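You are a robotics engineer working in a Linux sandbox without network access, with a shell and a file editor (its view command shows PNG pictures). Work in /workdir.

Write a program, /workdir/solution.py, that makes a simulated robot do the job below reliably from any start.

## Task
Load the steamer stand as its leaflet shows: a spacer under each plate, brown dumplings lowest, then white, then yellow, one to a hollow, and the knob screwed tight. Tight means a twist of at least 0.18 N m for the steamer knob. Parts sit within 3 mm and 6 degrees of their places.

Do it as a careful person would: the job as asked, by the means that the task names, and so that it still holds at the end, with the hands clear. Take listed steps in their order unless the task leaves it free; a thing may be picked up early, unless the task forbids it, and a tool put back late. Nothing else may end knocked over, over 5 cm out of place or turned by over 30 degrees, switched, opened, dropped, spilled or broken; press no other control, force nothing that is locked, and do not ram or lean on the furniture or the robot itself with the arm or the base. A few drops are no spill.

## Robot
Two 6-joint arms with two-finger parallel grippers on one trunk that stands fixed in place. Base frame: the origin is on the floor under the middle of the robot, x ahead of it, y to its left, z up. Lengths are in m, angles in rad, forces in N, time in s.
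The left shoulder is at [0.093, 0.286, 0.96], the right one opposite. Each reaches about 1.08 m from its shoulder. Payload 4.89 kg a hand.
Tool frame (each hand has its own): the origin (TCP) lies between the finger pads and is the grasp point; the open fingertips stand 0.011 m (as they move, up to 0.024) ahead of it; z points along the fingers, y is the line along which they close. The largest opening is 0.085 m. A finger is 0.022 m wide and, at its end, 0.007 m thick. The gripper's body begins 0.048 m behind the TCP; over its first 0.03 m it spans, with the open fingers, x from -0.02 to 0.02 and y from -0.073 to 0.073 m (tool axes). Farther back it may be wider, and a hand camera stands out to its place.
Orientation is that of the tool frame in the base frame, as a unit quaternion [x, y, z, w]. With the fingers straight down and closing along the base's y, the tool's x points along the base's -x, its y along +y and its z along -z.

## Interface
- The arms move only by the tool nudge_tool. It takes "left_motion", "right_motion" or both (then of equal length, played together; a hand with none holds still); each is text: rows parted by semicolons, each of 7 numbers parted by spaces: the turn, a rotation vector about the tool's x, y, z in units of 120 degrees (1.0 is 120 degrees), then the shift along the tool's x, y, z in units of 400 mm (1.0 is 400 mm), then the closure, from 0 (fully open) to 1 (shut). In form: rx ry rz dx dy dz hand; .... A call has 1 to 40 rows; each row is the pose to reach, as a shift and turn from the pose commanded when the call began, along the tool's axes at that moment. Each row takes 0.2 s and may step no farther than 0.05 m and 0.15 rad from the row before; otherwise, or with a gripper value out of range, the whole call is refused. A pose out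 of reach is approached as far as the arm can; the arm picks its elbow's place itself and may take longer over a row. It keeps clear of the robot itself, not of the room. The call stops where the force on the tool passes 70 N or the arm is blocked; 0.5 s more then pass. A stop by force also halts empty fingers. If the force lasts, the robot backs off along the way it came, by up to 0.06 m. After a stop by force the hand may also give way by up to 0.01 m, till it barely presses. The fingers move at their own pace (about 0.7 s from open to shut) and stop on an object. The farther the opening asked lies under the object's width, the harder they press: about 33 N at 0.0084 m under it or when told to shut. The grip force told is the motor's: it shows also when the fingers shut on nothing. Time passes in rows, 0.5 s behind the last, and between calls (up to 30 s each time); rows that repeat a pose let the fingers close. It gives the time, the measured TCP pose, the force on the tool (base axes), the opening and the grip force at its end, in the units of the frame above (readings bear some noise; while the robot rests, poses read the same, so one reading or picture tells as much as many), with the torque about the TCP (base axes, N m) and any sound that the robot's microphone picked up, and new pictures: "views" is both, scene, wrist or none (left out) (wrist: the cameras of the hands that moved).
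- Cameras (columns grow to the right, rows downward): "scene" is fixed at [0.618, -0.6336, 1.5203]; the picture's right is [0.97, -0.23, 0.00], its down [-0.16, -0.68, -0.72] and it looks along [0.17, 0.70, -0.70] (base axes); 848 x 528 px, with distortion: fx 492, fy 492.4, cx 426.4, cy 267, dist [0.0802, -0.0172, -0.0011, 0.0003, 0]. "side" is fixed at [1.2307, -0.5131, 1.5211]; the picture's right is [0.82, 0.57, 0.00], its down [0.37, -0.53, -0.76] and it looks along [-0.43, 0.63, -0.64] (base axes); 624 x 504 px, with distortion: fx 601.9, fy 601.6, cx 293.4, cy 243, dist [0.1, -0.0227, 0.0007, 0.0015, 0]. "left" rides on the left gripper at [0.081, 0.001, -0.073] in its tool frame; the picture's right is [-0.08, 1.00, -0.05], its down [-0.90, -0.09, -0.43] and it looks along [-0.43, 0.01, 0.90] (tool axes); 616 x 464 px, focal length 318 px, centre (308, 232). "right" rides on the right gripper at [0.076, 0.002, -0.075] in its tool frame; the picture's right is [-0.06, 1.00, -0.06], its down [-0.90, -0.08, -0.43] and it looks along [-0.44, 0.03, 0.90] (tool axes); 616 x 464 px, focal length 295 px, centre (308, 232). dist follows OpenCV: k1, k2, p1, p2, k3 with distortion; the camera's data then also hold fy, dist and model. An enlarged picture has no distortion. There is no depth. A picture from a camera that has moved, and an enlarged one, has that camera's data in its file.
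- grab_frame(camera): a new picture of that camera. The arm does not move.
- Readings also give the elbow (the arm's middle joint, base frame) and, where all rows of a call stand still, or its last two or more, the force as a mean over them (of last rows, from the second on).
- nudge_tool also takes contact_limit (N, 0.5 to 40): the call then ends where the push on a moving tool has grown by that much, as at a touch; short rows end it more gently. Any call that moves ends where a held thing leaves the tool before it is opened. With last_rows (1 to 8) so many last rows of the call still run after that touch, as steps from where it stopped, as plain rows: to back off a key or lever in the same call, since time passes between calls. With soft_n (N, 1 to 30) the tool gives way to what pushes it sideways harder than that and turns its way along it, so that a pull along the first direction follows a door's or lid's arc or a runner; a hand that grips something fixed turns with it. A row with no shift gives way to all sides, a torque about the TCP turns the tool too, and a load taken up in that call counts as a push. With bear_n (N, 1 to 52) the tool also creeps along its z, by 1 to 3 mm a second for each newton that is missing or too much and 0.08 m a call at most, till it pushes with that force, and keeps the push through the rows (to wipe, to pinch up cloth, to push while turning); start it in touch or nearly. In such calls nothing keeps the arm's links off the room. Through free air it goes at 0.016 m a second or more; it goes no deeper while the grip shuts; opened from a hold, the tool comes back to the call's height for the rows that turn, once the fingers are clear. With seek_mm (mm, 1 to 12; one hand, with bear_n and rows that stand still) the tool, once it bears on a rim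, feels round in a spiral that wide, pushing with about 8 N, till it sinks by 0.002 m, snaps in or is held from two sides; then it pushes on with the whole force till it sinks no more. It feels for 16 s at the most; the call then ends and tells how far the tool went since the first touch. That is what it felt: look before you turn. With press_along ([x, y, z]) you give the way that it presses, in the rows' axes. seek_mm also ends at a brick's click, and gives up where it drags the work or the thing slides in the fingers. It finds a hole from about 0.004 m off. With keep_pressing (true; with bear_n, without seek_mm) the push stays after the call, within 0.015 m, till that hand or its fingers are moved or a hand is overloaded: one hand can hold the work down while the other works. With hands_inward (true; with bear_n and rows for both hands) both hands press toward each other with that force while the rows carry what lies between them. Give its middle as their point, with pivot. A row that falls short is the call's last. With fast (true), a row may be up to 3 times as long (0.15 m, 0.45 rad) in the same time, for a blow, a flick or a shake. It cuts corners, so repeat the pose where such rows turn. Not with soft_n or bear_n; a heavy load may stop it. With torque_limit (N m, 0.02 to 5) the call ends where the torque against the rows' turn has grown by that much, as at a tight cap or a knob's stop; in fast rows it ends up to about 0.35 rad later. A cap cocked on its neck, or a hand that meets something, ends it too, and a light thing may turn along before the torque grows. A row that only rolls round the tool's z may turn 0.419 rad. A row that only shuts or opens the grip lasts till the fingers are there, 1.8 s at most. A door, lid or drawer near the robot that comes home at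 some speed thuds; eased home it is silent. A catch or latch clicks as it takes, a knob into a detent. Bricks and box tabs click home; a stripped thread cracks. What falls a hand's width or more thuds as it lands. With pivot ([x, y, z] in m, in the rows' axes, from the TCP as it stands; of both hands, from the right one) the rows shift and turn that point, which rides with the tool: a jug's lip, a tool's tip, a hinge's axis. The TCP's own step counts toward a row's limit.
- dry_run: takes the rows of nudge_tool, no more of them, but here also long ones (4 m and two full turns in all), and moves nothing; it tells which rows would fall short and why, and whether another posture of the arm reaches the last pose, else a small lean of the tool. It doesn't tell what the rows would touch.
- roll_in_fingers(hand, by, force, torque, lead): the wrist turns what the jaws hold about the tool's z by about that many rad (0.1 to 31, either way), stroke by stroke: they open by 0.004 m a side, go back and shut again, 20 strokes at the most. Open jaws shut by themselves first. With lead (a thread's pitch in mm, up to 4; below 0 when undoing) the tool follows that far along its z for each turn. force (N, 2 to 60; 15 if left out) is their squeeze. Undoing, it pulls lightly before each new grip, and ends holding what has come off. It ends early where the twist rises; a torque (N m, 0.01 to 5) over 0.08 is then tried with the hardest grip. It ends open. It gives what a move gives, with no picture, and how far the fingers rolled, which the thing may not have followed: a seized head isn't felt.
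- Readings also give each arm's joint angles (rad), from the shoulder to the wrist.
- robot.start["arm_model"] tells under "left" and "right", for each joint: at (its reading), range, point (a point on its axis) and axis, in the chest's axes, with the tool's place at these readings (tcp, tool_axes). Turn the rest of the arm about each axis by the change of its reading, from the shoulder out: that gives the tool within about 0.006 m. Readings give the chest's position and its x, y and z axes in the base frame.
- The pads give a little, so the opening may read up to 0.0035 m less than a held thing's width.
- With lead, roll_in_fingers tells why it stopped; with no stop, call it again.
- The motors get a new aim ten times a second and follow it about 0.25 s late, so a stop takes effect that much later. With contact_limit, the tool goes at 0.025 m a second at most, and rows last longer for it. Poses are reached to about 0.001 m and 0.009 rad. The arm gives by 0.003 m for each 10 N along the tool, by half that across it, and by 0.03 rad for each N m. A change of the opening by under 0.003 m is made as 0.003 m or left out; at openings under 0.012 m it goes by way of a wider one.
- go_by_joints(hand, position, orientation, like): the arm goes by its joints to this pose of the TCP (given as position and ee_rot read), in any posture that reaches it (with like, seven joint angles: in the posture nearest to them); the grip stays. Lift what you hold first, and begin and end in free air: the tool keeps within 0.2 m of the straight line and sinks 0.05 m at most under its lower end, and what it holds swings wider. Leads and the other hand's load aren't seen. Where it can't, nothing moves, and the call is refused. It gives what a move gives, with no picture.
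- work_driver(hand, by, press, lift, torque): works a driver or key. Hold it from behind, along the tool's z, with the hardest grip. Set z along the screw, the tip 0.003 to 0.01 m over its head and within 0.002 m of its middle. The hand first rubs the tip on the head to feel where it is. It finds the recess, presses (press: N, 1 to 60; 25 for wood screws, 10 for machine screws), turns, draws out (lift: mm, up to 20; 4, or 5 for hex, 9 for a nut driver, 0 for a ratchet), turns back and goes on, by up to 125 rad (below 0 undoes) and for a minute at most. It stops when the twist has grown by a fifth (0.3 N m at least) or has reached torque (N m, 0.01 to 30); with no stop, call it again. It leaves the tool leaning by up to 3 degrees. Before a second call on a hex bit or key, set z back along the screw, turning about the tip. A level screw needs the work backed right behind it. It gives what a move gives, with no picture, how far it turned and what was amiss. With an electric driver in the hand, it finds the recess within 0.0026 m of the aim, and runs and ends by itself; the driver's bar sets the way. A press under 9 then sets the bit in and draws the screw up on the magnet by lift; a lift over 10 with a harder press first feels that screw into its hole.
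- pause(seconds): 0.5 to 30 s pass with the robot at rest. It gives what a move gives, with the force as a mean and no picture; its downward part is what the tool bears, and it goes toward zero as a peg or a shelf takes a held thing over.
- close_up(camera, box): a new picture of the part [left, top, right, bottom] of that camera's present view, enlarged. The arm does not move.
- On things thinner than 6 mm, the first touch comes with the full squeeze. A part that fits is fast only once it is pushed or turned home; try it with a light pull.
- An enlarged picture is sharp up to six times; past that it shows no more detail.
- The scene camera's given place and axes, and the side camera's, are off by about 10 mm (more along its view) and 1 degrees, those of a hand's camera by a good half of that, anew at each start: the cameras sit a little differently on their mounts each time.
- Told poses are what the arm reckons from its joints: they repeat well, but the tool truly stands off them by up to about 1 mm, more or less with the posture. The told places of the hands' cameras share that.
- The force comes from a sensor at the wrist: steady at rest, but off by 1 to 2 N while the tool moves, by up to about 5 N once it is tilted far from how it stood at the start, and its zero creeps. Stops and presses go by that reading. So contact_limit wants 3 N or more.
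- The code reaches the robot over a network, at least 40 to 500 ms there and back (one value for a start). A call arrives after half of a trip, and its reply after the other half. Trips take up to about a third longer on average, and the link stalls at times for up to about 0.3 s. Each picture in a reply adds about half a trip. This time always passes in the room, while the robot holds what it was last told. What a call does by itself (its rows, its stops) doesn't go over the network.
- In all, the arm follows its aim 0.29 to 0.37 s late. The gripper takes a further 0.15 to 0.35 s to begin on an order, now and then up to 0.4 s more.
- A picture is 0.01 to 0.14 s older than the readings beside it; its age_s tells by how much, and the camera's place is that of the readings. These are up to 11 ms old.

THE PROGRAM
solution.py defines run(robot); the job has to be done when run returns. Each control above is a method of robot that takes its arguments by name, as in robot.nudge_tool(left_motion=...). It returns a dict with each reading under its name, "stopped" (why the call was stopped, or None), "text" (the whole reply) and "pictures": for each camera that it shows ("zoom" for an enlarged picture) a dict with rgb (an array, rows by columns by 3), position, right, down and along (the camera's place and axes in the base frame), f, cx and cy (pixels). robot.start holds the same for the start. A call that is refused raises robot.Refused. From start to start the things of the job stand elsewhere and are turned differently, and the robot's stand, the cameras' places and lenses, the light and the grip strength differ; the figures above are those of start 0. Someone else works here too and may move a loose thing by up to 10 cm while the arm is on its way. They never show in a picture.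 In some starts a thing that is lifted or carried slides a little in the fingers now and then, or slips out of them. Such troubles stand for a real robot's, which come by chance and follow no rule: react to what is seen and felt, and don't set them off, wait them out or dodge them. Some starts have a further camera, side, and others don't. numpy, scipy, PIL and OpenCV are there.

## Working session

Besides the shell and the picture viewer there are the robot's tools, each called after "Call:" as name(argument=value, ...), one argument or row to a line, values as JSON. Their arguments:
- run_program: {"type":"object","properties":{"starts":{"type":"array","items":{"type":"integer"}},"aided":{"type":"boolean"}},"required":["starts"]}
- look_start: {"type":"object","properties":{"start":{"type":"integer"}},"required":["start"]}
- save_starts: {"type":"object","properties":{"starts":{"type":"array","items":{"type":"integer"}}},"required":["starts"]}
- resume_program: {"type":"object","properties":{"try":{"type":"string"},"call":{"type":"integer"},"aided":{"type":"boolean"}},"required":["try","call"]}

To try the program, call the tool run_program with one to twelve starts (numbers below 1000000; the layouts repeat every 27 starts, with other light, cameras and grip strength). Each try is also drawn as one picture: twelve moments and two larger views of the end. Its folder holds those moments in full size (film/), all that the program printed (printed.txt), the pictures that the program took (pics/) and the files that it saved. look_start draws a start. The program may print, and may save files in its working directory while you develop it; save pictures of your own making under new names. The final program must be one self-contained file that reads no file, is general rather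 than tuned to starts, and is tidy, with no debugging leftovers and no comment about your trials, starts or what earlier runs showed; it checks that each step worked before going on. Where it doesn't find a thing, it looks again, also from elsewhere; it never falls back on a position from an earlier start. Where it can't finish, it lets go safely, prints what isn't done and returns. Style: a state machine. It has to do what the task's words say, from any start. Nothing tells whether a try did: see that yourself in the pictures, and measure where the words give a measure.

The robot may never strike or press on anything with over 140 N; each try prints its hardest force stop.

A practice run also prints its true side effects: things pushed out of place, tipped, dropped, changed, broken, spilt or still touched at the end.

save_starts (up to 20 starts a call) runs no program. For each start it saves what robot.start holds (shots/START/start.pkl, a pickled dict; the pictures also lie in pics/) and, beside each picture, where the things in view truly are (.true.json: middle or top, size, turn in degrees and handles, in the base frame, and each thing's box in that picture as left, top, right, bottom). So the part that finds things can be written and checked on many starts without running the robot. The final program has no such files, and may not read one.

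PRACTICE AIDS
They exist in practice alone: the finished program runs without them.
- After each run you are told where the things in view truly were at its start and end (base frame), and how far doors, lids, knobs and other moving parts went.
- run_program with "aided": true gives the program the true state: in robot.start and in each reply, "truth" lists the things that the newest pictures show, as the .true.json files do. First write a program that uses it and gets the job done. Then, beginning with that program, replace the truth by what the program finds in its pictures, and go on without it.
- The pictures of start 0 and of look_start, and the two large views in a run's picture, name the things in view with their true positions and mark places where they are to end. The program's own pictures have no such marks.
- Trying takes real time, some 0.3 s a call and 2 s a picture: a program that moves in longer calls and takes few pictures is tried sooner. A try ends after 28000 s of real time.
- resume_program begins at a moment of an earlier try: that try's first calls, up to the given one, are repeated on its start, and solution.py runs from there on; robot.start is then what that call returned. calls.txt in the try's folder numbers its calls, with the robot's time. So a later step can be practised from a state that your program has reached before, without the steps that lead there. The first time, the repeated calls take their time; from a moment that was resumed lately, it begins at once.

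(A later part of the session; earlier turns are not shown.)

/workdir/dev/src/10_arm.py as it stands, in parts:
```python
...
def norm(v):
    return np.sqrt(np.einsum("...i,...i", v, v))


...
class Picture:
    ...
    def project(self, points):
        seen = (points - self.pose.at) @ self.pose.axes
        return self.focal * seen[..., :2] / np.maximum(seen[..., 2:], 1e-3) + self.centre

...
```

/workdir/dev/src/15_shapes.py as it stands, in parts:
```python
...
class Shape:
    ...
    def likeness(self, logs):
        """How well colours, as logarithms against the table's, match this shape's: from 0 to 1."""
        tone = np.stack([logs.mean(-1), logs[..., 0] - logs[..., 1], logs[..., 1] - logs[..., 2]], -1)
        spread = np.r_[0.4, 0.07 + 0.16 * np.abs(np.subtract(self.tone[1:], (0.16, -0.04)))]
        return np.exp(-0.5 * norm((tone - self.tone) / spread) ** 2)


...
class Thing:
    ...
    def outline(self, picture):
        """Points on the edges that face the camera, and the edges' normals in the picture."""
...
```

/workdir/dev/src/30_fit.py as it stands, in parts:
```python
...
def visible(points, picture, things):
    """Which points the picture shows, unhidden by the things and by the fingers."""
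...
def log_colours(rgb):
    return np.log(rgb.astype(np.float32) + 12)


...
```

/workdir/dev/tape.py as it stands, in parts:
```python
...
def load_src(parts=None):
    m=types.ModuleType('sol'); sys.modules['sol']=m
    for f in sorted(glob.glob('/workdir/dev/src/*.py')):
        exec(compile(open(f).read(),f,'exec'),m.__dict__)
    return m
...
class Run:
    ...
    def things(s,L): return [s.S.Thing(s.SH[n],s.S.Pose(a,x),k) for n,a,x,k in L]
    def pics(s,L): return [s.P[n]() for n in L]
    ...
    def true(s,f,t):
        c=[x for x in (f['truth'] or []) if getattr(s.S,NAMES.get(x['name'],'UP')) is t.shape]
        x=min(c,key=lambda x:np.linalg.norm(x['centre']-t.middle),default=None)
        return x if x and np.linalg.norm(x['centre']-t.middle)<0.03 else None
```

```bash
cd /workdir/dev; cat src/20_cal.py; cat tape.py ed.py show.py; cat x1.py; ls /workdir /workdir/runs
```

```text
# ---------------------------------------------------------------- calibration on the table's grain

class Grid:
    """A raster over the ground within the arms' reach: columns along x, rows along y."""
    LOW, HIGH = np.array([0.42, -0.95]), np.array([1.3, 0.95])

    def __init__(self, cell):
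        self.cell = cell
        self.size = tuple(int(n) for n in np.round((self.HIGH - self.LOW) / cell))
        self.to_ground = np.array([[cell, 0, self.LOW[0]], [0, cell, self.LOW[1]], [0, 0, 1]])

    def places(self):
        return np.stack(np.meshgrid(*map(np.arange, self.size)), -1) * self.cell + self.LOW

    def index(self, points):
        cells = np.round((points[..., :2] - self.LOW) / self.cell).astype(int)
        cells = np.clip(cells, 0, np.array(self.size) - 1)
        return cells[..., 1], cells[..., 0]

    def from_above(self, picture, layer, z):
        """A layer of a picture as it would lie on the level z; zero where it is not seen."""
        matrix = picture.homography(z) @ self.to_ground
        flat = cv2.warpPerspective(layer.astype(np.float32), matrix, self.size,
                                   flags=cv2.INTER_LINEAR | cv2.WARP_INVERSE_MAP)
        columns, rows = np.arange(self.size[0]), np.arange(self.size[1])[:, None]
        flat[matrix[2, 0] * columns + matrix[2, 1] * rows + matrix[2, 2] < 0.02] = 0
        return flat


def pixel_grid(picture):
    return np.stack(np.meshgrid(*map(np.arange, picture.rgb.shape[1::-1])), -1)


def tones(picture, blur=1.0):
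    """Per pixel, as logarithms: brightness, and green and blue over red."""
    logs = np.log(cv2.GaussianBlur(picture.rgb.astype(np.float32), (0, 0), blur) + 6)
    return logs.mean(2), logs[..., 1:] - logs[..., :1]


def table_mask(picture, z):
    """The pixels that have the hue which is most common before the robot."""
    hue = tones(picture, 1.5)[1]
    ground = picture.on_level(pixel_grid(picture), z)
    ahead = (ground[..., 0] > 0.6) & (ground[..., 0] < 1.05) & (np.abs(ground[..., 1]) < 0.6)
    counts, edges, _ = np.histogram2d(*hue[ahead].T, 100, [[-1, 1], [-1, 1]])
    peak = np.unravel_index(cv2.GaussianBlur(counts, (0, 0), 1.5).argmax(), counts.shape)
    return norm(hue - (edges[list(peak)] + 0.01)) < 0.1


def table_grain(picture, grid, z):
    """The table's fine mottle from above, and where it is seen."""
    near = norm(picture.on_level(pixel_grid(picture), z) - picture.pose.at) < 0.7
    mask = cv2.erode((table_mask(picture, z) & near).astype(np.uint8), np.ones((7, 7)), borderValue=0)
    seen = (grid.from_above(picture, mask, z) > 0.99).astype(np.float32)
    flat = grid.from_above(picture, np.log(picture.rgb.mean(2) + 6), z) * seen
    fine, coarse = (cv2.GaussianBlur(flat, (0, 0), s) / (cv2.GaussianBlur(seen, (0, 0), s) + 1e-6)
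                    for s in (1.2, 5))
    return np.clip(fine - coarse, -0.04, 0.04) * seen, seen


def table_height_by_parallax(first, second, guess):
    """The table's height from two pictures taken a level shift apart."""
    grid = Grid(1.5 * MM)
    spectra = [np.fft.rfft2(table_grain(picture, grid, guess)[0]) for picture in (first, second)]
    match = np.fft.irfft2(spectra[1] * spectra[0].conj(), grid.size[::-1])
    match = ndimage.maximum_filter(match, 5, mode="wrap")
    eye, shift = first.pose.at[2], (second.pose.at - first.pose.at)[:2]
    heights = guess + np.arange(-0.15, 0.15, MM)
    cells = np.round(np.outer((guess - heights) / (eye - heights), shift) / grid.cell).astype(int)
    scores = match[cells[:, 1], cells[:, 0]]
    return np.median(heights[scores == scores.max()])


def match_grain(pictures, z, search):
    """Pixels that show the same spot of the table: (picture, picture, pixels, pixels) for each pair."""
    grid, half = Grid(MM), 24
    grains = [table_grain(picture, grid, z) for picture in pictures]
    whole = [cv2.blur(seen, (2 * half, 2 * half))[::40, ::40] > 0.9 for _, seen in grains]
    pairs = []
    for i, j in itertools.combinations(range(len(pictures)), 2):
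        spots, wide, found = np.argwhere(whole[i] & whole[j]) * 40, half + search, []
        spots = spots[np.all((spots >= wide) & (spots < np.array(grid.size[::-1]) - wide), 1)]
        for v, u in spots[::len(spots) // 40 + 1]:
            score = cv2.matchTemplate(grains[j][0][v - wide:v + wide + 1, u - wide:u + wide + 1],
                                      grains[i][0][v - half:v + half + 1, u - half:u + half + 1],
                                      cv2.TM_CCOEFF_NORMED)
            _, best, _, (a, b) = cv2.minMaxLoc(score)
            if best > 0.4 and 0 < min(a, b) and max(a, b) < 2 * search:
                found.append((u, v, u + a - search + peak_offset(*score[b, a - 1:a + 2]),
                              v + b - search + peak_offset(*score[b - 1:b + 2, a])))
        if len(found) > 3:
            found = np.array(found)
            pairs.append((i, j, *(apply_homography(pictures[k].homography(z) @ grid.to_ground, cells)
                                  for k, cells in ((i, found[:, :2]), (j, found[:, 2:])))))
    return pairs


def peak_offset(before, peak, after):
    return 0.5 * (before - after) / np.minimum(before - 2 * peak + after, -1e-9)


def calibrate(arms, pictures, z):
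    """Fits the cameras' mounts and the joints' zeros; returns the table's height and the misfit."""
    arm_spread = np.r_[6 * MM, 6 * MM, 10 * MM, [0.012] * 3, [0.002] * 5]
    picture_spread = np.r_[[0.15 * MM] * 3, [0.0004] * 3]

    def adopt(values):
        for arm, errors in zip(arms, values[1:23].reshape(2, 11) * arm_spread):
            arm.mount_error, arm.joint_errors = Pose(errors[:3], turn(errors[3:6])), errors[6:]
        for picture in pictures:
            picture.correct()
        return z + values[0] * 0.03

    def spots(values):
        """Where the matched pixels fall on the table, as seen in the first and the second picture."""
        height = adopt(values)
        back = np.linalg.inv([picture.homography(height, picture.pose @ Pose(jitter[:3], turn(jitter[3:])))
                              for picture, jitter in zip(pictures, values[23:].reshape(-1, 6) * picture_spread)])
        mapped = np.einsum("snij,snj->sni", back[source][..., :2], pixels) + back[source][..., 2]
        return mapped[..., :2] / mapped[..., 2:]

    def misses(values):
        return np.subtract(*spots(values))

    def slopes(values):
        matrix, steps = np.zeros((source.shape[1], 2, len(values))), 1e-3 * np.eye(len(values))
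        present, rows = spots(values), np.arange(source.shape[1])
        for k in range(23):
            matrix[:, :, k] = np.subtract(*(spots(values + steps[k]) - present))
        for k in range(23, 29):
            first, second = spots(values + steps[k::6].sum(0)) - present
            matrix[rows, :, k + 6 * source[0]], matrix[rows, :, k + 6 * source[1]] = first, -second
        return matrix / 1e-3

    values = np.zeros(23 + 6 * len(pictures))
    for search, tolerances in ((30, (30, 10, 3, 1)), (5, (1, 0.5, 0.3, 0.3))):
        pairs = match_grain(pictures, adopt(values), search)
        if len(pairs) < len(pictures):
            raise Setback("the table's grain is not seen in enough pictures")
        source = np.concatenate([np.full((len(a), 2), (i, j)) for i, j, a, _ in pairs]).T
        pixels = np.concatenate([np.stack(pair[2:]) for pair in pairs], 1)
        for tolerance in np.array(tolerances) * MM:
            miss = misses(values)
            weights = 1 / np.hypot(tolerance, norm(miss))[:, None]
            matrix = (slopes(values) * weights[..., None]).reshape(-1, len(values))
            values -= np.linalg.solve(matrix.T @ matrix + np.eye(len(values)),
                                      matrix.T @ (miss * weights).ravel() + values)
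    misfit = np.median(norm(misses(values)))
    for arm in arms:
        mounts = [p.told_tool.inverse() @ p.told for p in pictures if p.arm is arm]
        arm.mount = Pose(np.mean([m.at for m in mounts], 0),
                         Rotation.from_matrix([m.axes for m in mounts]).mean().as_matrix()) @ arm.mount_error
    return adopt(values), misfit

from common import *
import types,sys
def load_src(parts=None):
    m=types.ModuleType('sol'); sys.modules['sol']=m
    for f in sorted(glob.glob('/workdir/dev/src/*.py')):
        exec(compile(open(f).read(),f,'exec'),m.__dict__)
    return m
def read_tape(d):
    T=[];f=open(d+'/tape.pkl','rb')
    while True:
        try: T.append(pickle.load(f))
        except Exception: break
    files=sorted((x for x in glob.glob(d+'/pics/*.png') if not os.path.basename(x).startswith('000_')),key=lambda x:int(os.path.basename(x).split('_')[0]))
    k=0
    for n,name,kw,rep in T:
        for c,p in (rep.get('pictures') or {}).items():
            if name=='start': p['file']=f'{d}/pics/000_{c}.png'
            else:
                while k<len(files) and not files[k].endswith(f'_{c}.png'): k+=1
                p['file']=files[k] if k<len(files) else None;k+=1
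    return T
def withrgb(p): return dict(p,rgb=cv2.imread(p['file'])[...,::-1])
def offline(S,d):
    """body + list of (n, Picture maker)"""
    T=read_tape(d); st=dict(T[0][3]); st['pictures']={c:withrgb(p) for c,p in st['pictures'].items()}
    body=S.Body(types.SimpleNamespace(start=st)); P={}; rd=st
    for n,name,kw,rep in T[1:]:
        if 'left_position' in rep: rd=rep
        if rep.get('pictures') and 'camera' in kw:
            def mk(rd=rd,kw=kw,rep=rep):
                body.readings=rd; p=S.Picture(getattr(body,kw['camera']),withrgb(list(rep['pictures'].values())[0])); p.truth=rep.get('truth'); return p
            P[n]=mk
    return body,P,T
def calibrated(S,d):
    body,P,T=offline(S,d); pics=[P[n]() for n in sorted(P)[:16]]; c=f'/workdir/dev/cache/{os.path.basename(d)}.pkl'
    if not os.path.exists(c):
        z=np.mean([S.table_height_by_parallax(pics[k],pics[k+2],0.77) for k in(0,1)]); z,e=S.calibrate(body.arms,pics,z)
        pickle.dump((z,[(a.mount_error,a.joint_errors,a.mount) for a in body.arms]),open(c,'wb'))
    z,A=pickle.load(open(c,'rb'))
    for a,v in zip(body.arms,A): a.mount_error,a.joint_errors,a.mount=v
    for p in pics: p.correct()
    return body,pics,z,P,T
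NAMES={'steamer stand':'STAND','spacer tube':'SPACER','steamer plate':'PLATE','jaggery dumpling':'BROWN','rice dumpling':'WHITE','saffron dumpling':'YELLOW','steamer knob':'KNOB'}
def true_things(S,tr,k=None):
    k=k or [t for t in tr if t['name']=='steamer stand'][0]['size'][2]/0.1907
    return [S.Thing(getattr(S,NAMES[t['name']]),S.Pose([*t['centre'][:2],t['foot_top_z'][0]],S.turn(S.UP*t['yaw']*S.DEG)),k) for t in tr if t['name'] in NAMES]
def overlay(S,p,things,others=(),crop=None,size=300,text=None):
    im=np.ascontiguousarray(p.rgb[...,::-1]); o=np.zeros(2); k=1
    if crop:
        c=p.project(things[0].middle); r=max(things[0].extent*p.pixels_per_metre(things[0].middle)*crop,4); k=size/(2*r); o=c-r
        im=cv2.warpAffine(im,np.array([[k,0,-k*o[0]],[0,k,-k*o[1]]]),(size,size),flags=cv2.INTER_CUBIC)
    im=gam(im,0.8)
    for t in things:
        P,N=t.outline(p); v=S.visible(P,p,list(things)+list(others))
        for u in (p.project(P[v])-o)*k: cv2.circle(im,tuple(int(x) for x in np.round(u*16)),20,(255,255,0),-1,cv2.LINE_AA,4)
    if text: cv2.putText(im,text,(4,24 if not crop else 16),0,0.8 if not crop else 0.5,(0,255,255),2 if not crop else 1)
    return im
def read_pk(f):
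    f=open(f,'rb'); L=[]
    while True:
        try: L.append(pickle.load(f))
        except Exception: return L
class Run:
    def __init__(s,S,d):
        s.S=S; s.d=d=glob.glob('/workdir/runs/'+d)[0] if not d.startswith('/') else d; s.body,s.P,s.T=offline(S,d); s.SH={x.name:x for x in (S.STAND,S.SPACER,S.PLATE,S.KNOB,*S.DUMPLINGS)}
        s.b=b=pickle.load(open(sorted(glob.glob(d+'/bench*.pkl'))[0],'rb'))
        for a,v in zip(s.body.arms,b['arms']): a.mount_error,a.joint_errors,a.mount,a.table_colour=S.Pose(*v[:2]),v[2],S.Pose(*v[3:5]),v[5]
        s.fits={f['k']:f for f in read_pk(d+'/fits.pkl')}; s.name=d.split('start')[-1]
    def things(s,L): return [s.S.Thing(s.SH[n],s.S.Pose(a,x),k) for n,a,x,k in L]
    def pics(s,L): return [s.P[n]() for n in L]
    def bench(s,i=0):
        S=s.S; b=pickle.load(open(sorted(glob.glob(s.d+'/bench*.pkl'))[i],'rb')); B=S.Bench(b['table']); B.scale,B.relief,B.room,B.grid=b['scale'],np.float64(b['relief']),np.float64(b['room']),S.Grid(0.0015)
        L=s.things(b['things']); B.stack,B.loose=L[:b['n']],L[b['n']:]; return B
    def true(s,f,t):
        c=[x for x in (f['truth'] or []) if getattr(s.S,NAMES.get(x['name'],'UP')) is t.shape]
        x=min(c,key=lambda x:np.linalg.norm(x['centre']-t.middle),default=None)
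        return x if x and np.linalg.norm(x['centre']-t.middle)<0.03 else None
class Ed:
    def __init__(s,f): s.f='/workdir/dev/'+f; s.s=open(s.f).read()
    def __enter__(s): return s
    def __exit__(s,t,*a):
        if t is None: open(s.f,'w').write(s.s)
    def rep(s,a,b):
        assert a in s.s,('missing',a); s.s=s.s.replace(a,b)
    def span(s,a,b,new):
        i=s.s.index(a); j=s.s.index(b,i+1) if b else len(s.s); s.s=s.s[:i]+new+s.s[j:]
import sys; sys.path.insert(0,'/workdir/dev')
from common import *
fs=[f for p in sys.argv[1:] for f in sorted(glob.glob('/workdir/runs/'+p))]; ims=[]
for f in fs:
    im=cv2.imread(f); 
    if im.shape[:2]==(308,308): parts=[im]
    elif im.shape[:2]==(308,616): parts=[im[:,:308].copy(),im[:,308:].copy()]
    else: parts=[im]
    cv2.putText(parts[0],f.split('/')[3].split('start')[-1]+' '+os.path.basename(f)[:-4],(3,16),0,0.55,(0,255,255),1); ims+=parts
n=len(ims); c=min(n,6 if n<=24 else 8); sheet(ims,c,min(ims[0].shape[1],1850//c),'/workdir/pics/a.png')

def run(robot):
    _G['tap']=Tap(robot); _G['fits']=open('fits.pkl','wb'); J=Job(_G['tap']); J.calibrate(); B=J.bench; arm=J.body.right; J.keep_watch(J.body.left)
    out=open('x.txt','w')
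    for t in [t for t in B.loose if t.shape is BROWN]+[t for t in B.loose if t.shape is YELLOW][:2]+[t for t in B.loose if t.shape is WHITE][:2]:
        P=sorted(J.planner.picks(arm,t,loading_leans(t.shape),B.things([t])),key=lambda p:p[0])
        if not P: continue
        J.errand=Errand(arm,t,P[0][1],[],False); J.travel(arm,J.errand.pick.shifted(HOVER*UP)); arm.set_opening(t.width+0.01)
        q,seen=B.identify(t,[arm.close_up(t.middle,0.035)],8*MM)
        if q<0.4: continue
        J.follow(seen); pick=J.errand.pick; arm.move(pick,step=0.02,settle=1); w=t.width
        for sq in [2.2,2.8,3.4]*(4 if t.shape is BROWN else 2):
            R=[]
            def do(*p,o,**k):
                t0=J.body.readings['time_s']; s=arm.move(*p,opening=w-o*MM,**k); e=(w-arm.gap())*1e3; R.append('%.1f:%.1f%s'%(e,arm.squeeze(),'!'*bool(s or abs(e-o)>2.5 or arm.squeeze()>4)))
            do(o=sq-3); g=arm.gap()
            for d in (1.6,1.8,2.0,2.3,2.6,3):
                do(o=sq-3+d)
                if arm.gap()<g-1.2*MM: break
                R.pop()
            do(pick.shifted(0.015*UP),o=sq-3+d,step=5*MM,settle=1); do(pick.shifted(0.003*UP),o=sq-3+d)
            arm.set_opening(t.width+0.01); arm.move(pick)
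            print(t.shape.name[0]+str(sq),'w0.0',' '.join(R),'d%.1f'%d,file=out); out.flush()
        print('--',file=out)
        arm.move(arm.aim().shifted(HOVER*UP))
/workdir:
__pycache__
dev
pics
runs
shots
solution.py
start0

/workdir/runs:
003_start6
004_start6
005_start6
006_start17
006_start41
006_start6
007_start6
008_start0
008_start15
008_start17
008_start20
008_start24
008_start3
008_start5
008_start7
009_start15
009_start17
009_start24
010_start15
011_start15
011_start17
011_start24
011_start7
012_start1
012_start15
012_start17
012_start2
012_start24
012_start7
013_start1
013_start17
013_start7
014_start1
014_start17
014_start2
014_start7
015_start15
015_start17
015_start2
016_start15
017_start15
017_start17
017_start2
018_start15
019_start15
019_start17
019_start2
```

```bash
cd /workdir/runs; grep -n -B14 -A3 '!!' 012_start7/log.txt | cut -c1-190 | head -70; echo ======; grep -n -B32 -A1 '!!' 012_start2/log.txt | cut -c1-200 | tail -60
```

```text
62-CARRY  #65 t=129.9
63-  fit44 spacer q=0.70 at [0.7339 0.0747 0.942 ] moved [ 0.3  0.1 -0.2] tilt 3.2 truth: d=[-0.1 -0.3  0. ] tilt=3
64-  fit45 spacer q=0.59 at [0.7342 0.0749 0.9413] moved [ 0.6  0.4 -0.9] tilt 6.4 truth: d=[ 0.2 -0.1 -0.7] tilt=3
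65-  fit46 stand q=0.38 at [0.7391 0.0727 0.8308] moved [ 0.1 -0.3  0. ] tilt 3.5 truth: d=[ 6.1 -1.3 -0.2] tilt=0
66-  fit47 stand q=0.40 at [0.7379 0.0722 0.8308] moved [-1.1 -0.8  0. ] tilt 3.5 truth: d=[ 4.9 -1.8 -0.2] tilt=0
67-  fit48 stand q=0.22 at [0.7401 0.2357 0.8308] moved [  1.2 162.7   0. ] tilt 3.5 
68-  fit49 stand q=0.17 at [0.7445 0.4577 0.8308] moved [  5.5 384.7   0. ] tilt 3.5 
69-   gap 19.2 squeeze 31.1 force [ 0.  -1.6  1. ] att [23.4 35.2  2.3]
70-THREAD  #73 t=140.7
71-LOWER  #74 t=143.8
72-   gap 19.2 squeeze 30.8 force [-0.3 -1.7  1.3] att [23.1 35.1  2.9]
73-RELEASE  #75 t=151.3
74-INSPECT  #77 t=154.9
75-  fit50 spacer q=0.38 at [0.7318 0.0754 0.7626] moved [-1.3  2.4  0. ] tilt 3.5 truth: d=[-1.2  1.4  0.6] tilt=0
76:  !! Setback('the spacer is not seen in its place')
77-RECOVER  #79 t=154.9
78-SURVEY  #81 t=163.5
79-  fit51 stand q=0.44 at [0.7381 0.0725 0.8308] moved [0.2 0.3 0. ] tilt 3.5 truth: d=[ 5.1 -1.5 -0.2] tilt=0
--
108-  fit76 spacer q=0.73 at [ 0.6114 -0.0898  0.7761] moved [-0.2 -0.2  0.1] tilt 0.2 truth: d=[-0.6  0.2  0.1] tilt=0
109-  fit77 spacer q=0.73 at [ 0.6114 -0.0898  0.7761] moved [-0.2 -0.2  0.1] tilt 0.3 truth: d=[-0.6  0.2  0.1] tilt=0
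110-   gap 18.0 squeeze 30.9 force [ 0.2 -1.8  0.4] att [19.8 37.9  0.2]
111-CARRY  #124 t=249.9
112-  fit78 spacer q=0.64 at [0.7332 0.0735 0.942 ] moved [ 0.3  0.1 -0.2] tilt 3.4 truth: d=[ 0.2 -0.5 -0. ] tilt=3
113-  fit79 spacer q=0.62 at [0.7335 0.0738 0.9414] moved [ 0.7  0.3 -0.8] tilt 5.7 truth: d=[ 0.5 -0.2 -0.6] tilt=3
114-  fit80 stand q=0.35 at [0.7396 0.0726 0.8308] moved [1.5 0.1 0. ] tilt 3.5 truth: d=[ 6.6 -1.4 -0.2] tilt=0
115-  fit81 stand q=0.36 at [0.7378 0.0717 0.8308] moved [-0.3 -0.7  0. ] tilt 3.5 truth: d=[ 4.8 -2.3 -0.2] tilt=0
116-  fit82 stand q=0.24 at [0.7398 0.2389 0.8308] moved [  1.6 166.5   0. ] tilt 3.5 
117-  fit83 stand q=0.18 at [0.7446 0.4586 0.8308] moved [  6.5 386.1   0. ] tilt 3.5 
118-   gap 18.0 squeeze 30.8 force [ 0.1 -1.6  0.9] att [33.5 35.7  2.7]
119-THREAD  #132 t=260.6
120-LOWER  #134 t=264.9
121-   #135 nudge_tool t=272.1: stopped in row 32 (right hand): the force on the tool changed by as much as was asked
122:  !! Setback("the spacer did not go down (stopped in row 32 (right hand): the force on the tool changed by as much as was asked; the commanded pose now lies on the row's line, as far alo
123-RECOVER  #135 t=272.1
124-WITHDRAW  #135 t=272.1
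======
314-  fit161 white  q=0.65 at [0.7872 0.0444 0.8904] moved [-0.2  0.2  0.4] tilt 0.3 truth: d=[-1.8  1.4  1.4] tilt=3
315-  fit162 white  q=0.71 at [0.7868 0.0447 0.8904] moved [-0.6  0.5  0.4] tilt 1.4 truth: d=[-2.2  1.7  1.4] tilt=3
316-  fit163 stand+11 q=0.55 at [0.7856 0.0011 0.8278] moved [-0.3  0.2 -0. ] tilt 0.1 truth: d=[-0.4  0.1 -0.2] tilt=0
317-   gap 29.7 squeeze 2.8 force [-1.1  0.5  0.2] att [43.3 -5.3  0.1]
318-LOWER  #331 t=516.4
319-   gap 29.7 squeeze 3.5 force [-0.5  0.8 -0.3] att [43.3 -5.3  0.1]
320-RELEASE  #332 t=520.7
321-INSPECT  #334 t=523.8
322-  fit164 white  q=0.84 at [0.7889 0.0436 0.8415] moved [ 2.  -0.5 -0. ] tilt 0.1 truth: d=[-0.1 -0.4 -0.5] tilt=0
323-  fit165 spacer q=0.27 at [0.7849 0.0006 0.8646] moved [-0.7 -0.4 -0. ] tilt 0.1 
324-PLAN  #336 t=523.8
325-   right spacer [ 0.958 -0.304  0.745] att [-0. 38.  0.] load cpu 0.1
326-APPROACH  #336 t=523.8
327-  fit166 spacer q=0.90 at [ 0.9581 -0.3037  0.7449] moved [0.5 0.1 0. ] tilt 0.0 truth: d=[ 0.1  0.3 -0.1] tilt=0
328-GRASP  #339 t=530.3
329-  fit167 spacer q=0.89 at [ 0.958  -0.3037  0.745 ] moved [-0.1 -0.   0.1] tilt 0.0 truth: d=[ 0.   0.3 -0. ] tilt=0
330-  fit168 spacer q=0.76 at [ 0.9576 -0.3038  0.7692] moved [-0.6 -0.1  0.1] tilt 0.1 truth: d=[-0.4  0.2  0.2] tilt=0
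331-  fit169 spacer q=0.76 at [ 0.9575 -0.3038  0.7692] moved [-0.7 -0.1  0.2] tilt 0.1 truth: d=[-0.5  0.2  0.2] tilt=0
332-   gap 19.6 squeeze 42.8 force [-1.5  0.6  2.5] att [ 0.2 38.  -0. ]
333-CARRY  #346 t=538.6
334-  fit170 spacer q=0.80 at [0.7871 0.002  0.9424] moved [ 0.5  0.2 -0.3] tilt 0.2 truth: d=[-0.9  0.  -0.6] tilt=0
335-  fit171 spacer q=0.80 at [0.7871 0.002  0.9424] moved [ 0.5  0.2 -0.3] tilt 0.2 truth: d=[-0.9  0.  -0.6] tilt=0
336-  fit172 stand+12 q=0.53 at [0.7859 0.001  0.8278] moved [ 0.3 -0.1 -0. ] tilt 0.1 truth: d=[-0.1 -0.  -0.2] tilt=0
337-   gap 19.6 squeeze 43.6 force [-1.  -0.3  1. ] att [13.2 37.9  0.5]
338-THREAD  #352 t=546.3
339-   #354 nudge_tool t=549.7: stopped in row 8 (right hand): the force on the tool changed by as much as was asked
340-   #357 nudge_tool t=553.9: stopped in row 8 (right hand): the force on the tool changed by as much as was asked
341-   #360 nudge_tool t=558.2: stopped in row 8 (right hand): the force on the tool changed by as much as was asked
342-   #363 nudge_tool t=562.5: stopped in row 8 (right hand): the force on the tool changed by as much as was asked
343-   #366 nudge_tool t=566.6: stopped in row 7 (right hand): the force on the tool changed by as much as was asked
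344-   #369 nudge_tool t=570.9: stopped in row 8 (right hand): the force on the tool changed by as much as was asked
345-   #372 nudge_tool t=575.8: stopped in row 10 (right hand): the force on the tool changed by as much as was asked
346:  !! Setback('the spacer does not go on the rod')
347-RECOVER  #373 t=576.8
```

```bash
cd /workdir/runs; grep -n -B7 '!!' 012_start15/log.txt | cut -c1-190 | head -50; echo ======; grep -n -B9 '!!' 012_start24/log.txt | cut -c1-200 | tail -40
```

```text
239-   gap 29.0 squeeze 3.8 force [ 0.1 -0.7  0.9] att [21.8  0.5 -0.4]
240-RELEASE  #243 t=389.7
241-INSPECT  #245 t=392.6
242-  fit124 white  q=0.80 at [ 0.8399 -0.0151  0.8555] moved [-0.5 -0.8 -0. ] tilt 0.4 truth: d=[-0.1 -0.1  0.5] tilt=0
243-  fit125 white  q=0.18 at [0.7834 0.0114 0.8551] moved [-1.2  1.8 -0. ] tilt 0.4 
244-  fit126 white  q=0.31 at [ 0.7621 -0.0458  0.8551] moved [ 1.4  0.4 -0. ] tilt 0.4 
245-  fit127 white  q=0.20 at [ 0.8168 -0.0693  0.8556] moved [ 0.3  0.8 -0. ] tilt 0.4 
246:  !! Setback('the white dumpling is not seen in its place')
--
284-LOWER  #298 t=480.8
285-   gap 29.0 squeeze 2.9 force [ 0.  -1.   0.6] att [ 6.8  8.2 -0.1]
286-RELEASE  #299 t=484.2
287-INSPECT  #301 t=487.2
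288-  fit155 white  q=0.21 at [0.7835 0.0098 0.8551] moved [-1.4  0.2 -0. ] tilt 0.4 
289-  fit156 white  q=0.77 at [ 0.7607 -0.0459  0.8551] moved [-0.3  0.2 -0. ] tilt 0.4 truth: d=[-0.3  0.1  0.1] tilt=0
290-  fit157 white  q=0.24 at [ 0.8155 -0.0682  0.8556] moved [-1.2  1.8 -0. ] tilt 0.4 
291:  !! Setback('the white dumpling is not seen in its place')
--
329-   gap 29.7 squeeze 3.8 force [ 0.6 -0.7  0. ] att [-23.3  -7.6   0.2]
330-LOWER  #354 t=571.1
331-   gap 29.7 squeeze 2.8 force [0.4 0.  0.2] att [-23.3  -7.6   0.2]
332-RELEASE  #355 t=574.6
333-INSPECT  #357 t=577.6
334-  fit186 white  q=0.21 at [0.7838 0.0101 0.8551] moved [-0.8  0.3 -0. ] tilt 0.4 
335-  fit187 white  q=0.87 at [ 0.8157 -0.0694  0.8556] moved [-0.7  0.5 -0. ] tilt 0.4 truth: d=[-0.3  0.6  0.6] tilt=0
336:  !! Setback('the white dumpling is not seen in its place')
======
111-  fit64 brown  q=0.42 at [ 0.7558 -0.175   0.7845] moved [-0.6  5.9 -0. ] tilt 0.2 
112-PLAN  #118 t=189.3
113-   right brown dumpling [ 0.913 -0.254  0.75 ] att [-60.   8.   0.] load cpu 1.8
114-APPROACH  #118 t=189.3
115-  fit65 brown  q=0.85 at [ 0.9125 -0.2546  0.7495] moved [-0.1 -0.6  0. ] tilt 0.0 truth: d=[ 0.5 -0.6 -0.5] tilt=0
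116-GRASP  #121 t=197.2
117-  fit66 brown  q=0.87 at [ 0.9121 -0.254   0.7505] moved [-0.4  0.6  1. ] tilt 0.0 truth: d=[ 0.1 -0.   0.5] tilt=0
118-   #125 nudge_tool t=204.3: stopped in row 2 (right hand): the held thing left the tool
119-   #126 nudge_tool t=206.0: stopped in row 2 (right hand): the held thing left the tool
120:  !! Setback('the brown dumpling is not in the fingers')
--
173-  fit108 stand+3 q=0.56 at [ 0.726  -0.15    0.8288] moved [ 0.2 -0.3 -0. ] tilt 0.2 truth: d=[ 0.   0.  -0.2] tilt=0
174-   gap 31.2 squeeze 2.6 force [ 0.9 -0.2  0.3] att [-0.3 20.5  0. ]
175-LOWER  #181 t=301.6
176-   gap 31.2 squeeze 3.7 force [1.2 0.3 0.3] att [-0.3 20.4  0. ]
177-RELEASE  #182 t=305.0
178-INSPECT  #184 t=307.8
179-  fit109 brown  q=0.26 at [ 0.7557 -0.1187  0.7845] moved [-1.3  1.3 -0. ] tilt 0.2 
180-  fit110 brown  q=0.55 at [ 0.6939 -0.1209  0.7843] moved [-2.1 -1.1 -0. ] tilt 0.2 truth: d=[ 1.9  0.1 -2.7] tilt=96
181-  fit111 brown  q=0.39 at [ 0.7527 -0.1776  0.7845] moved [-4.   3.3 -0. ] tilt 0.2 
182:  !! Setback('the brown dumpling is not seen in its place')
--
226-  fit149 brown  q=0.78 at [ 0.9227 -0.2014  0.7736] moved [ 0.7 -2.  -2.5] tilt 4.1 truth: d=[-0.3 -1.4 -0.4] tilt=0
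227-   gap 29.6 squeeze 4.2 force [ 0.7 -0.9 -1.4] att [-30.2   8.1   0. ]
228-CARRY  #232 t=390.9
229-  fit150 brown  q=0.71 at [ 0.6957 -0.1201  0.8332] moved [-0.4 -0.3 -0.8] tilt 0.2 truth: d=[-1.3 -0.1  1.2] tilt=0
230-  fit151 brown  q=0.73 at [ 0.6953 -0.1187  0.8336] moved [-0.8  1.1 -0.4] tilt 2.9 truth: d=[-1.7  1.3  1.6] tilt=0
231-  fit152 stand+3 q=0.54 at [ 0.7257 -0.15    0.8288] moved [ 0.  -0.4 -0. ] tilt 0.2 truth: d=[-0.3  0.  -0.2] tilt=0
232-   gap 29.6 squeeze 4.7 force [ 0.7 -0.2 -0.1] att [-0.5  8.1  0.2]
233-LOWER  #237 t=395.7
234-   #238 nudge_tool t=398.5: stopped in row 7 (right hand): the force on the tool changed by as much as was asked
235:  !! Setback("the brown dumpling did not go down (stopped in row 7 (right hand): the force on the tool changed by as much as was asked; the commanded pose now lies on the row's line, as far along 
```

```bash
cd /workdir/dev; cat tp.py; python tp.py 012_start2 right 350 373; sed -n 150,176p ../runs/012_start24/log.txt | cut -c1-180
```

```text
import sys
from tape import *
d,h,a,b=sys.argv[1:5]; T=read_tape(glob.glob('/workdir/runs/'+d)[0])
for n,name,kw,r in T:
    if int(a)<=n<=int(b) and h+'_position' in r: print(n,name[:5],{k:(v if 'motion' not in k else v.count(';')+1) for k,v in kw.items()},r['time_s'],r[h+'_position'],r.get(h+'_mean force',r[h+'_ft_force']),r[h+'_ft_torque'],r[h+'_finger_gap'],r[h+'_finger_force'])
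352 nudge {'right_motion': 2} 546.3 [0.7791, -0.0015, 0.9677] [-1.0, -0.3, 1.0] [-0.04, 0.06, 0.02] 0.0196 43.6
353 nudge {'right_motion': 2} 547.4 [0.7792, -0.0015, 0.9675] [-0.8, -0.4, 1.2] [-0.03, 0.09, 0.04] 0.0196 42.9
354 nudge {'contact_limit': 4, 'right_motion': 10} 549.7 [0.7791, -0.0017, 0.9576] [-1.6, -0.1, 1.1] [-0.05, -0.02, 0.0] 0.0196 42.8
355 nudge {'right_motion': 1} 550.6 [0.7777, -0.0013, 0.967] [-1.4, 0.5, 1.5] [-0.11, 0.03, -0.06] 0.0196 42.8
356 nudge {'right_motion': 2} 551.8 [0.7795, -0.0016, 0.9671] [-1.1, 0.0, 1.7] [-0.08, 0.08, -0.01] 0.0196 42.7
357 nudge {'contact_limit': 4, 'right_motion': 9} 553.9 [0.7798, -0.0018, 0.9575] [-1.4, 0.5, 1.1] [-0.1, -0.01, -0.05] 0.0188 43.0
358 nudge {'right_motion': 1} 554.9 [0.7808, -0.002, 0.9668] [-0.8, 0.4, 0.6] [-0.08, 0.02, -0.02] 0.0188 42.8
359 nudge {'right_motion': 2} 556.0 [0.777, -0.0023, 0.9681] [-1.1, 0.3, 1.3] [-0.11, 0.04, -0.05] 0.0188 42.3
360 nudge {'contact_limit': 4, 'right_motion': 10} 558.2 [0.7764, -0.0019, 0.9589] [-1.1, -0.6, 2.6] [-0.02, 0.09, 0.05] 0.0188 42.6
361 nudge {'right_motion': 1} 559.2 [0.7764, -0.002, 0.9671] [-0.5, -0.1, 0.9] [-0.06, 0.07, 0.01] 0.0188 43.3
362 nudge {'right_motion': 2} 560.3 [0.7797, -0.0007, 0.9669] [-0.3, 0.3, 1.6] [-0.09, 0.17, 0.0] 0.0188 42.5
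363 nudge {'contact_limit': 4, 'right_motion': 9} 562.5 [0.7799, -0.0013, 0.9579] [-0.9, -0.8, 1.5] [-0.05, 0.04, 0.01] 0.0188 42.8
364 nudge {'right_motion': 1} 563.4 [0.7782, 0.0007, 0.9669] [-1.0, 0.0, 0.8] [-0.03, 0.01, -0.01] 0.0188 42.6
365 nudge {'right_motion': 2} 564.5 [0.7775, -0.0028, 0.9671] [-1.5, 0.6, 0.5] [-0.09, -0.07, -0.06] 0.0188 42.7
366 nudge {'contact_limit': 4, 'right_motion': 9} 566.6 [0.7773, -0.0026, 0.9586] [-1.0, -0.2, 2.4] [-0.04, 0.07, 0.02] 0.0188 42.7
367 nudge {'right_motion': 1} 567.6 [0.7775, -0.003, 0.9669] [-0.7, -0.2, 1.2] [-0.03, 0.09, 0.02] 0.0188 42.8
368 nudge {'right_motion': 2} 568.7 [0.7774, -0.0004, 0.9676] [-1.4, -0.5, 2.0] [-0.03, 0.08, 0.04] 0.0188 42.8
369 nudge {'contact_limit': 4, 'right_motion': 10} 570.9 [0.7775, -0.0003, 0.9586] [-1.6, -0.1, 3.0] [-0.08, 0.09, 0.0] 0.0188 43.0
370 nudge {'right_motion': 1} 571.8 [0.7777, -0.0001, 0.9667] [-1.1, -0.1, 0.7] [-0.03, 0.0, 0.01] 0.0188 42.7
371 nudge {'right_motion': 2} 573.0 [0.779, -0.003, 0.9673] [-0.9, 0.0, 1.3] [-0.05, 0.09, 0.0] 0.0188 42.8
372 nudge {'contact_limit': 4, 'right_motion': 10} 575.8 [0.7793, -0.0029, 0.9513] [-1.2, -0.2, 0.9] [0.03, -0.01, 0.07] 0.0188 42.9
373 nudge {'right_motion': 1} 576.8 [0.7791, -0.0045, 0.9669] [-2.2, 0.1, 1.7] [-0.04, -0.03, -0.01] 0.0188 43.3
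  fit94 yellow q=0.71 at [ 0.8682 -0.2027  0.7562] moved [1.2 0.3 0. ] tilt 0.0 
  fit95 yellow q=0.58 at [ 0.8548 -0.3197  0.7562] moved [-0.2  0.3  0. ] tilt 0.0 
  fit96 yellow q=0.66 at [ 1.0062 -0.2981  0.7562] moved [1.2 0.9 0. ] tilt 0.0 
  fit97 yellow q=0.69 at [ 0.9791 -0.1758  0.7562] moved [-0.4  0.2  0. ] tilt 0.0 truth: d=[ 0.1  0.2 -0.8] tilt=0
  fit98 spacer q=0.79 at [ 0.6951 -0.2461  0.7466] moved [0.6 0.4 0. ] tilt 0.0 truth: d=[ 0.1 -0.1 -0.4] tilt=0
  fit99 spacer q=0.72 at [ 1.0095 -0.4557  0.7466] moved [ 0.  -0.7  0. ] tilt 0.0 truth: d=[-0.5  0.3 -0.4] tilt=0
  fit100 knob q=0.70 at [ 0.6886 -0.2916  0.753 ] moved [-1.4 -0.1  0. ] tilt 0.0 
PLAN  #163 t=263.7
   right brown dumpling [ 0.881 -0.294  0.75 ] att [30.  8.  0.] load cpu 1.8
APPROACH  #163 t=263.7
  fit101 brown  q=0.66 at [ 0.8773 -0.2956  0.7495] moved [-3.3 -1.3  0. ] tilt 0.0 truth: d=[ 1.3  1.4 -4.5] tilt=114
PLAN  #166 t=284.0
   right brown dumpling [ 0.877 -0.296  0.75 ] att [30.  8.  0.] load cpu 1.7
APPROACH  #166 t=284.0
  fit102 brown  q=0.61 at [ 0.8775 -0.2953  0.7495] moved [0.2 0.3 0. ] tilt 0.0 truth: d=[ 1.5  1.7 -4.5] tilt=114
GRASP  #169 t=288.6
  fit103 brown  q=0.61 at [ 0.8792 -0.2947  0.7516] moved [1.7 0.6 2. ] tilt 0.0 truth: d=[ 3.2  2.3 -2.4] tilt=114
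  fit104 brown  q=0.41 at [ 0.8783 -0.2951  0.777 ] moved [-0.8 -0.2 -0.3] tilt 0.1 truth: d=[ 2.3  1.9 -2. ] tilt=114
  fit105 brown  q=0.51 at [ 0.8761 -0.296   0.7799] moved [-3.  -1.   2.6] tilt 12.5 truth: d=[0.1 1.  0.9] tilt=114
   gap 31.2 squeeze 3.5 force [ 0.3  0.4 -0.8] att [29.9  8.   0. ]
CARRY  #176 t=296.8
  fit106 brown  q=0.64 at [ 0.6966 -0.1191  0.8375] moved [ 1.   0.8 -0.4] tilt 0.2 truth: d=[0.6 1.9 0.5] tilt=104
  fit107 brown  q=0.68 at [ 0.6973 -0.1191  0.8372] moved [ 1.7  0.8 -0.7] tilt 3.0 truth: d=[1.3 1.9 0.2] tilt=104
  fit108 stand+3 q=0.56 at [ 0.726  -0.15    0.8288] moved [ 0.2 -0.3 -0. ] tilt 0.2 truth: d=[ 0.   0.  -0.2] tilt=0
   gap 31.2 squeeze 2.6 force [ 0.9 -0.2  0.3] att [-0.3 20.5  0. ]
LOWER  #181 t=301.6
   gap 31.2 squeeze 3.7 force [1.2 0.3 0.3] att [-0.3 20.4  0. ]
```

```bash
cd /workdir/dev; python show.py '012_start24/f10[2-7]*' '012_start24/f110*' '012_start15/f124*' '012_start15/f187*' '012_start2/f170*' '012_start2/f172*'
```

```text
(no output)
```

View /workdir/pics/a.png

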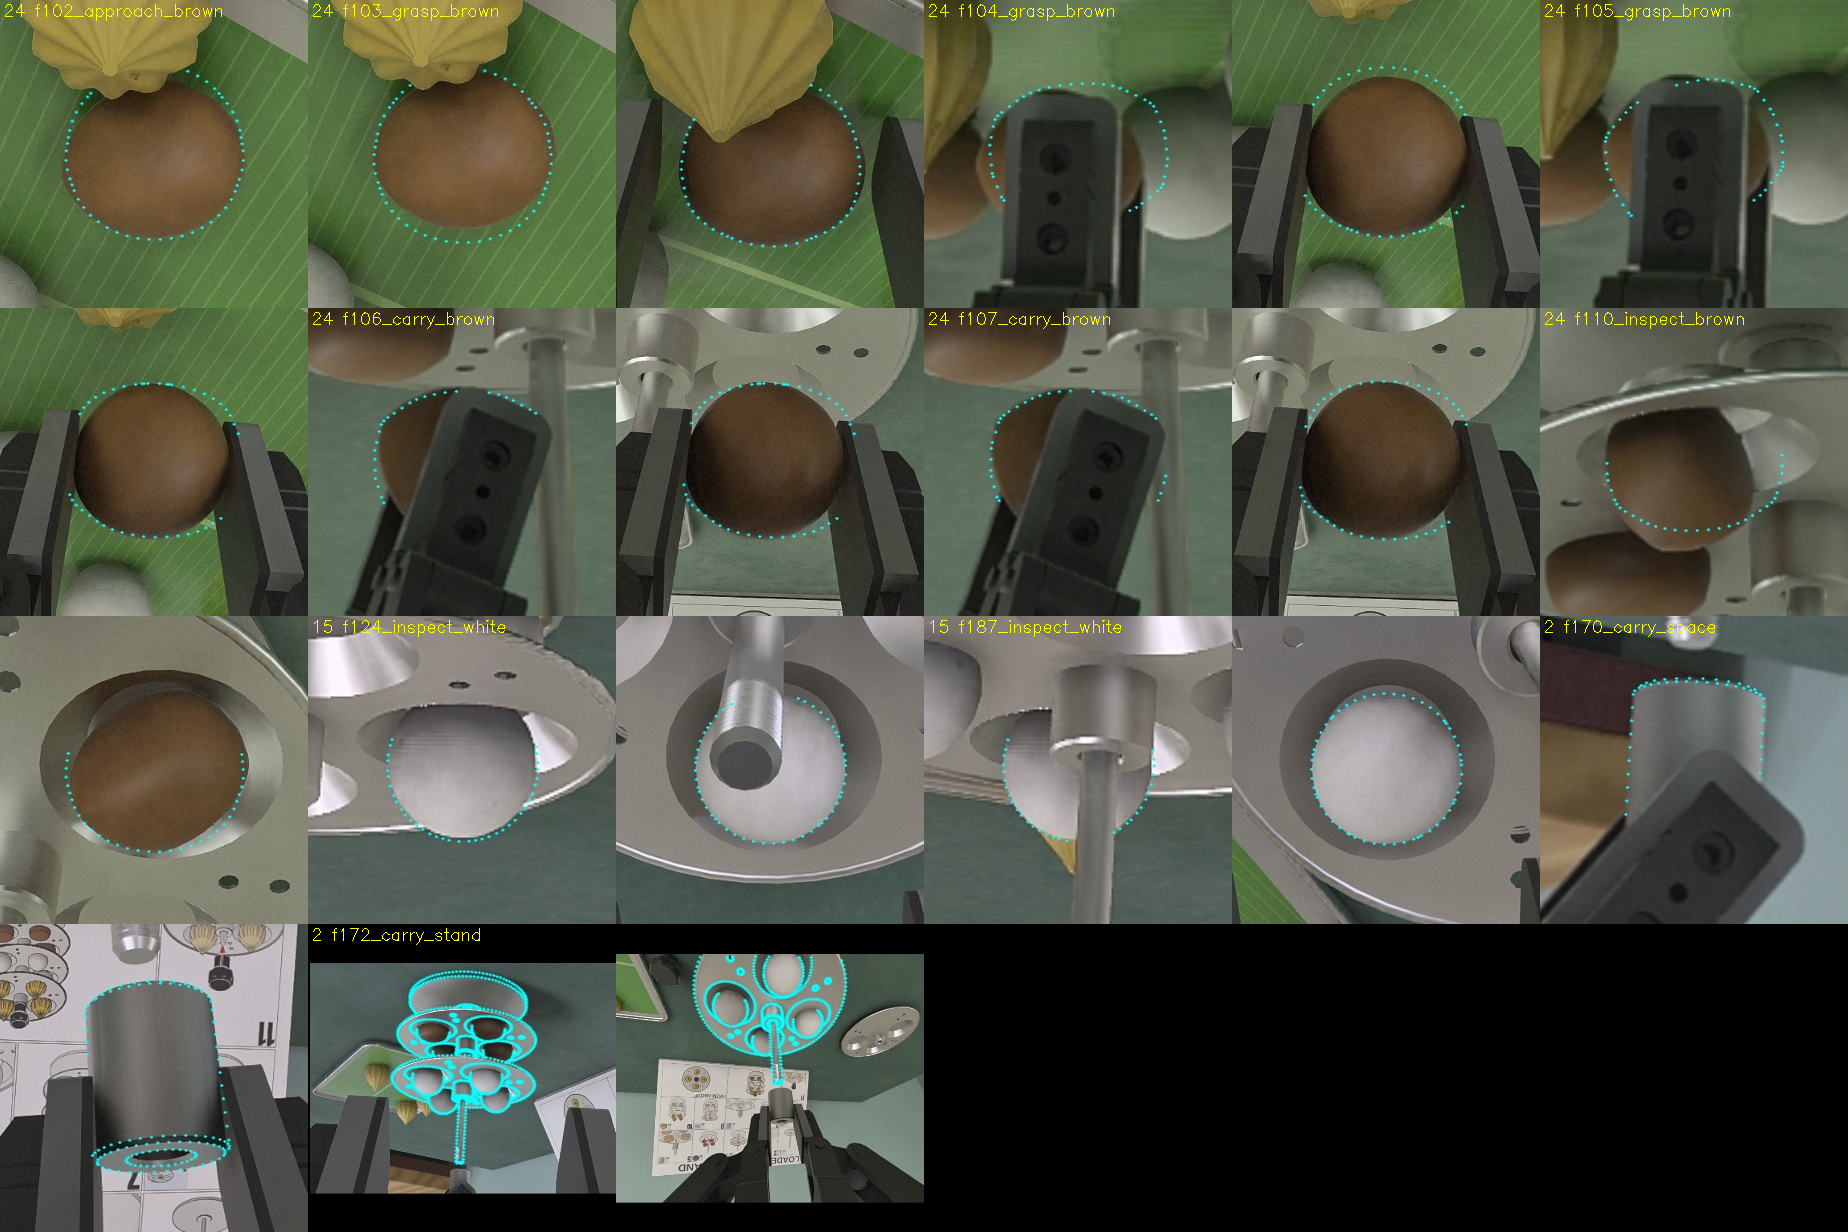

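```bash
cd /workdir/dev; cat > t8.py <<'E'
from tape import *
S=load_src()
for d in sorted(glob.glob('/workdir/runs/012_*')):
    R=Run(S,d); out={}
    for k,f in R.fits.items():
        T=R.things(f['out']); t=T[0]
        if len(T)>1 or t.shape.tone is None or f['state'] not in('inspect','approach','carry'): continue
        tr=R.true(f,t); there=bool(tr and np.linalg.norm(tr['centre']-t.middle)<0.006)
        if not there and f['q']>0.6: there=True
        O=R.things(f['others'])
        for p in R.pics(f['pics']):
            pts=t.middle+0.75*(t.outline(p)[0]-t.middle); c,r=np.round(p.project(pts[S.visible(pts,p,O)])).astype(int).T
            if len(r)>8:
                logs=S.log_colours(cv2.blur(p.rgb,(3,3))[r,c])-p.arm.table_colour
                tone=np.median(np.stack([logs.mean(-1),logs[:,0]-logs[:,1],logs[:,1]-logs[:,2]],-1),0)
                out.setdefault((t.shape.name[:5],f['state'][:3],there),[]).append([*tone,np.median(t.shape.likeness(logs))])
    print(R.name,[np.round(np.exp(a.table_colour)-12) for a in R.body.arms])
    for k,v in sorted(out.items()):
        v=np.array(v)
        if k[0]!='knob' and (k[2] or k[0]=='white') and k[1]!='car': print('  ',k,len(v),np.round(np.median(v,0),2),'like min %.2f max %.2f'%(v[:,3].min(),v[:,3].max()))
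E
python t8.py; for d in ../runs/01[12]_*; do echo $d $(awk '/^THREAD/{f=1;n=0;next} /^[A-Z]/{if(f)printf "%d ",n; f=0} f&&/stopped/{n++}' $d/log.txt); done
```

```text
1 [array([65., 77., 66.], dtype=float32), array([55., 62., 56.], dtype=float32)]
   ('brown', 'app', True) 3 [0.17 0.43 0.47 0.15] like min 0.14 max 0.24
   ('brown', 'ins', True) 4 [0.11 0.42 0.4  0.38] like min 0.17 max 0.61
15 [array([60., 71., 59.], dtype=float32), array([70., 88., 74.], dtype=float32)]
   ('brown', 'app', True) 4 [-0.16  0.55  0.27  0.44] like min 0.33 max 0.55
   ('brown', 'ins', True) 8 [-0.06  0.5   0.2   0.67] like min 0.38 max 0.81
   ('white', 'app', True) 3 [ 0.64  0.23 -0.15  0.15] like min 0.13 max 0.20
   ('white', 'ins', False) 18 [ 0.4   0.21 -0.1   0.19] like min 0.00 max 0.58
   ('white', 'ins', True) 6 [ 0.69  0.21 -0.16  0.14] like min 0.10 max 0.19
17 [array([75., 79., 68.], dtype=float32), array([70., 76., 64.], dtype=float32)]
   ('brown', 'app', True) 5 [-0.06  0.53  0.21  0.74] like min 0.66 max 0.77
   ('brown', 'ins', True) 8 [-0.07  0.51  0.18  0.71] like min 0.60 max 0.74
   ('white', 'app', True) 4 [ 0.62  0.18 -0.05  0.84] like min 0.80 max 0.91
   ('white', 'ins', False) 26 [ 0.31  0.14 -0.    0.36] like min 0.03 max 0.63
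   ('white', 'ins', True) 8 [ 0.64  0.17 -0.05  0.87] like min 0.79 max 0.90
   ('yello', 'app', True) 4 [0.19 0.35 0.58 0.74] like min 0.45 max 0.75
   ('yello', 'ins', True) 8 [0.25 0.35 0.5  0.57] like min 0.49 max 0.66
2 [array([60., 74., 69.], dtype=float32), array([58., 73., 61.], dtype=float32)]
   ('brown', 'app', True) 4 [0.04 0.52 0.16 0.62] like min 0.55 max 0.67
   ('brown', 'ins', True) 8 [0.03 0.47 0.15 0.6 ] like min 0.24 max 0.74
   ('white', 'app', True) 4 [ 0.77  0.23 -0.17  0.11] like min 0.09 max 0.13
   ('white', 'ins', False) 28 [ 0.45  0.2  -0.05  0.45] like min 0.08 max 0.85
   ('white', 'ins', True) 8 [ 0.68  0.21 -0.13  0.35] like min 0.09 max 0.63
24 [array([59., 71., 57.], dtype=float32), array([67., 80., 64.], dtype=float32)]
   ('brown', 'app', True) 5 [-0.08  0.45  0.26  0.79] like min 0.60 max 0.90
   ('brown', 'ins', True) 4 [-0.11  0.42  0.2   0.55] like min 0.17 max 0.92
7 [array([66., 78., 66.], dtype=float32), array([70., 86., 74.], dtype=float32)]
../runs/011_start15
../runs/011_start17
../runs/011_start24
../runs/011_start7
../runs/012_start1 2 0
../runs/012_start15 2 0 0 0
../runs/012_start17 0 0 0 0 0 0 1
../runs/012_start2 0 2 0 6 7
../runs/012_start24 0 0
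../runs/012_start7 0 0
```

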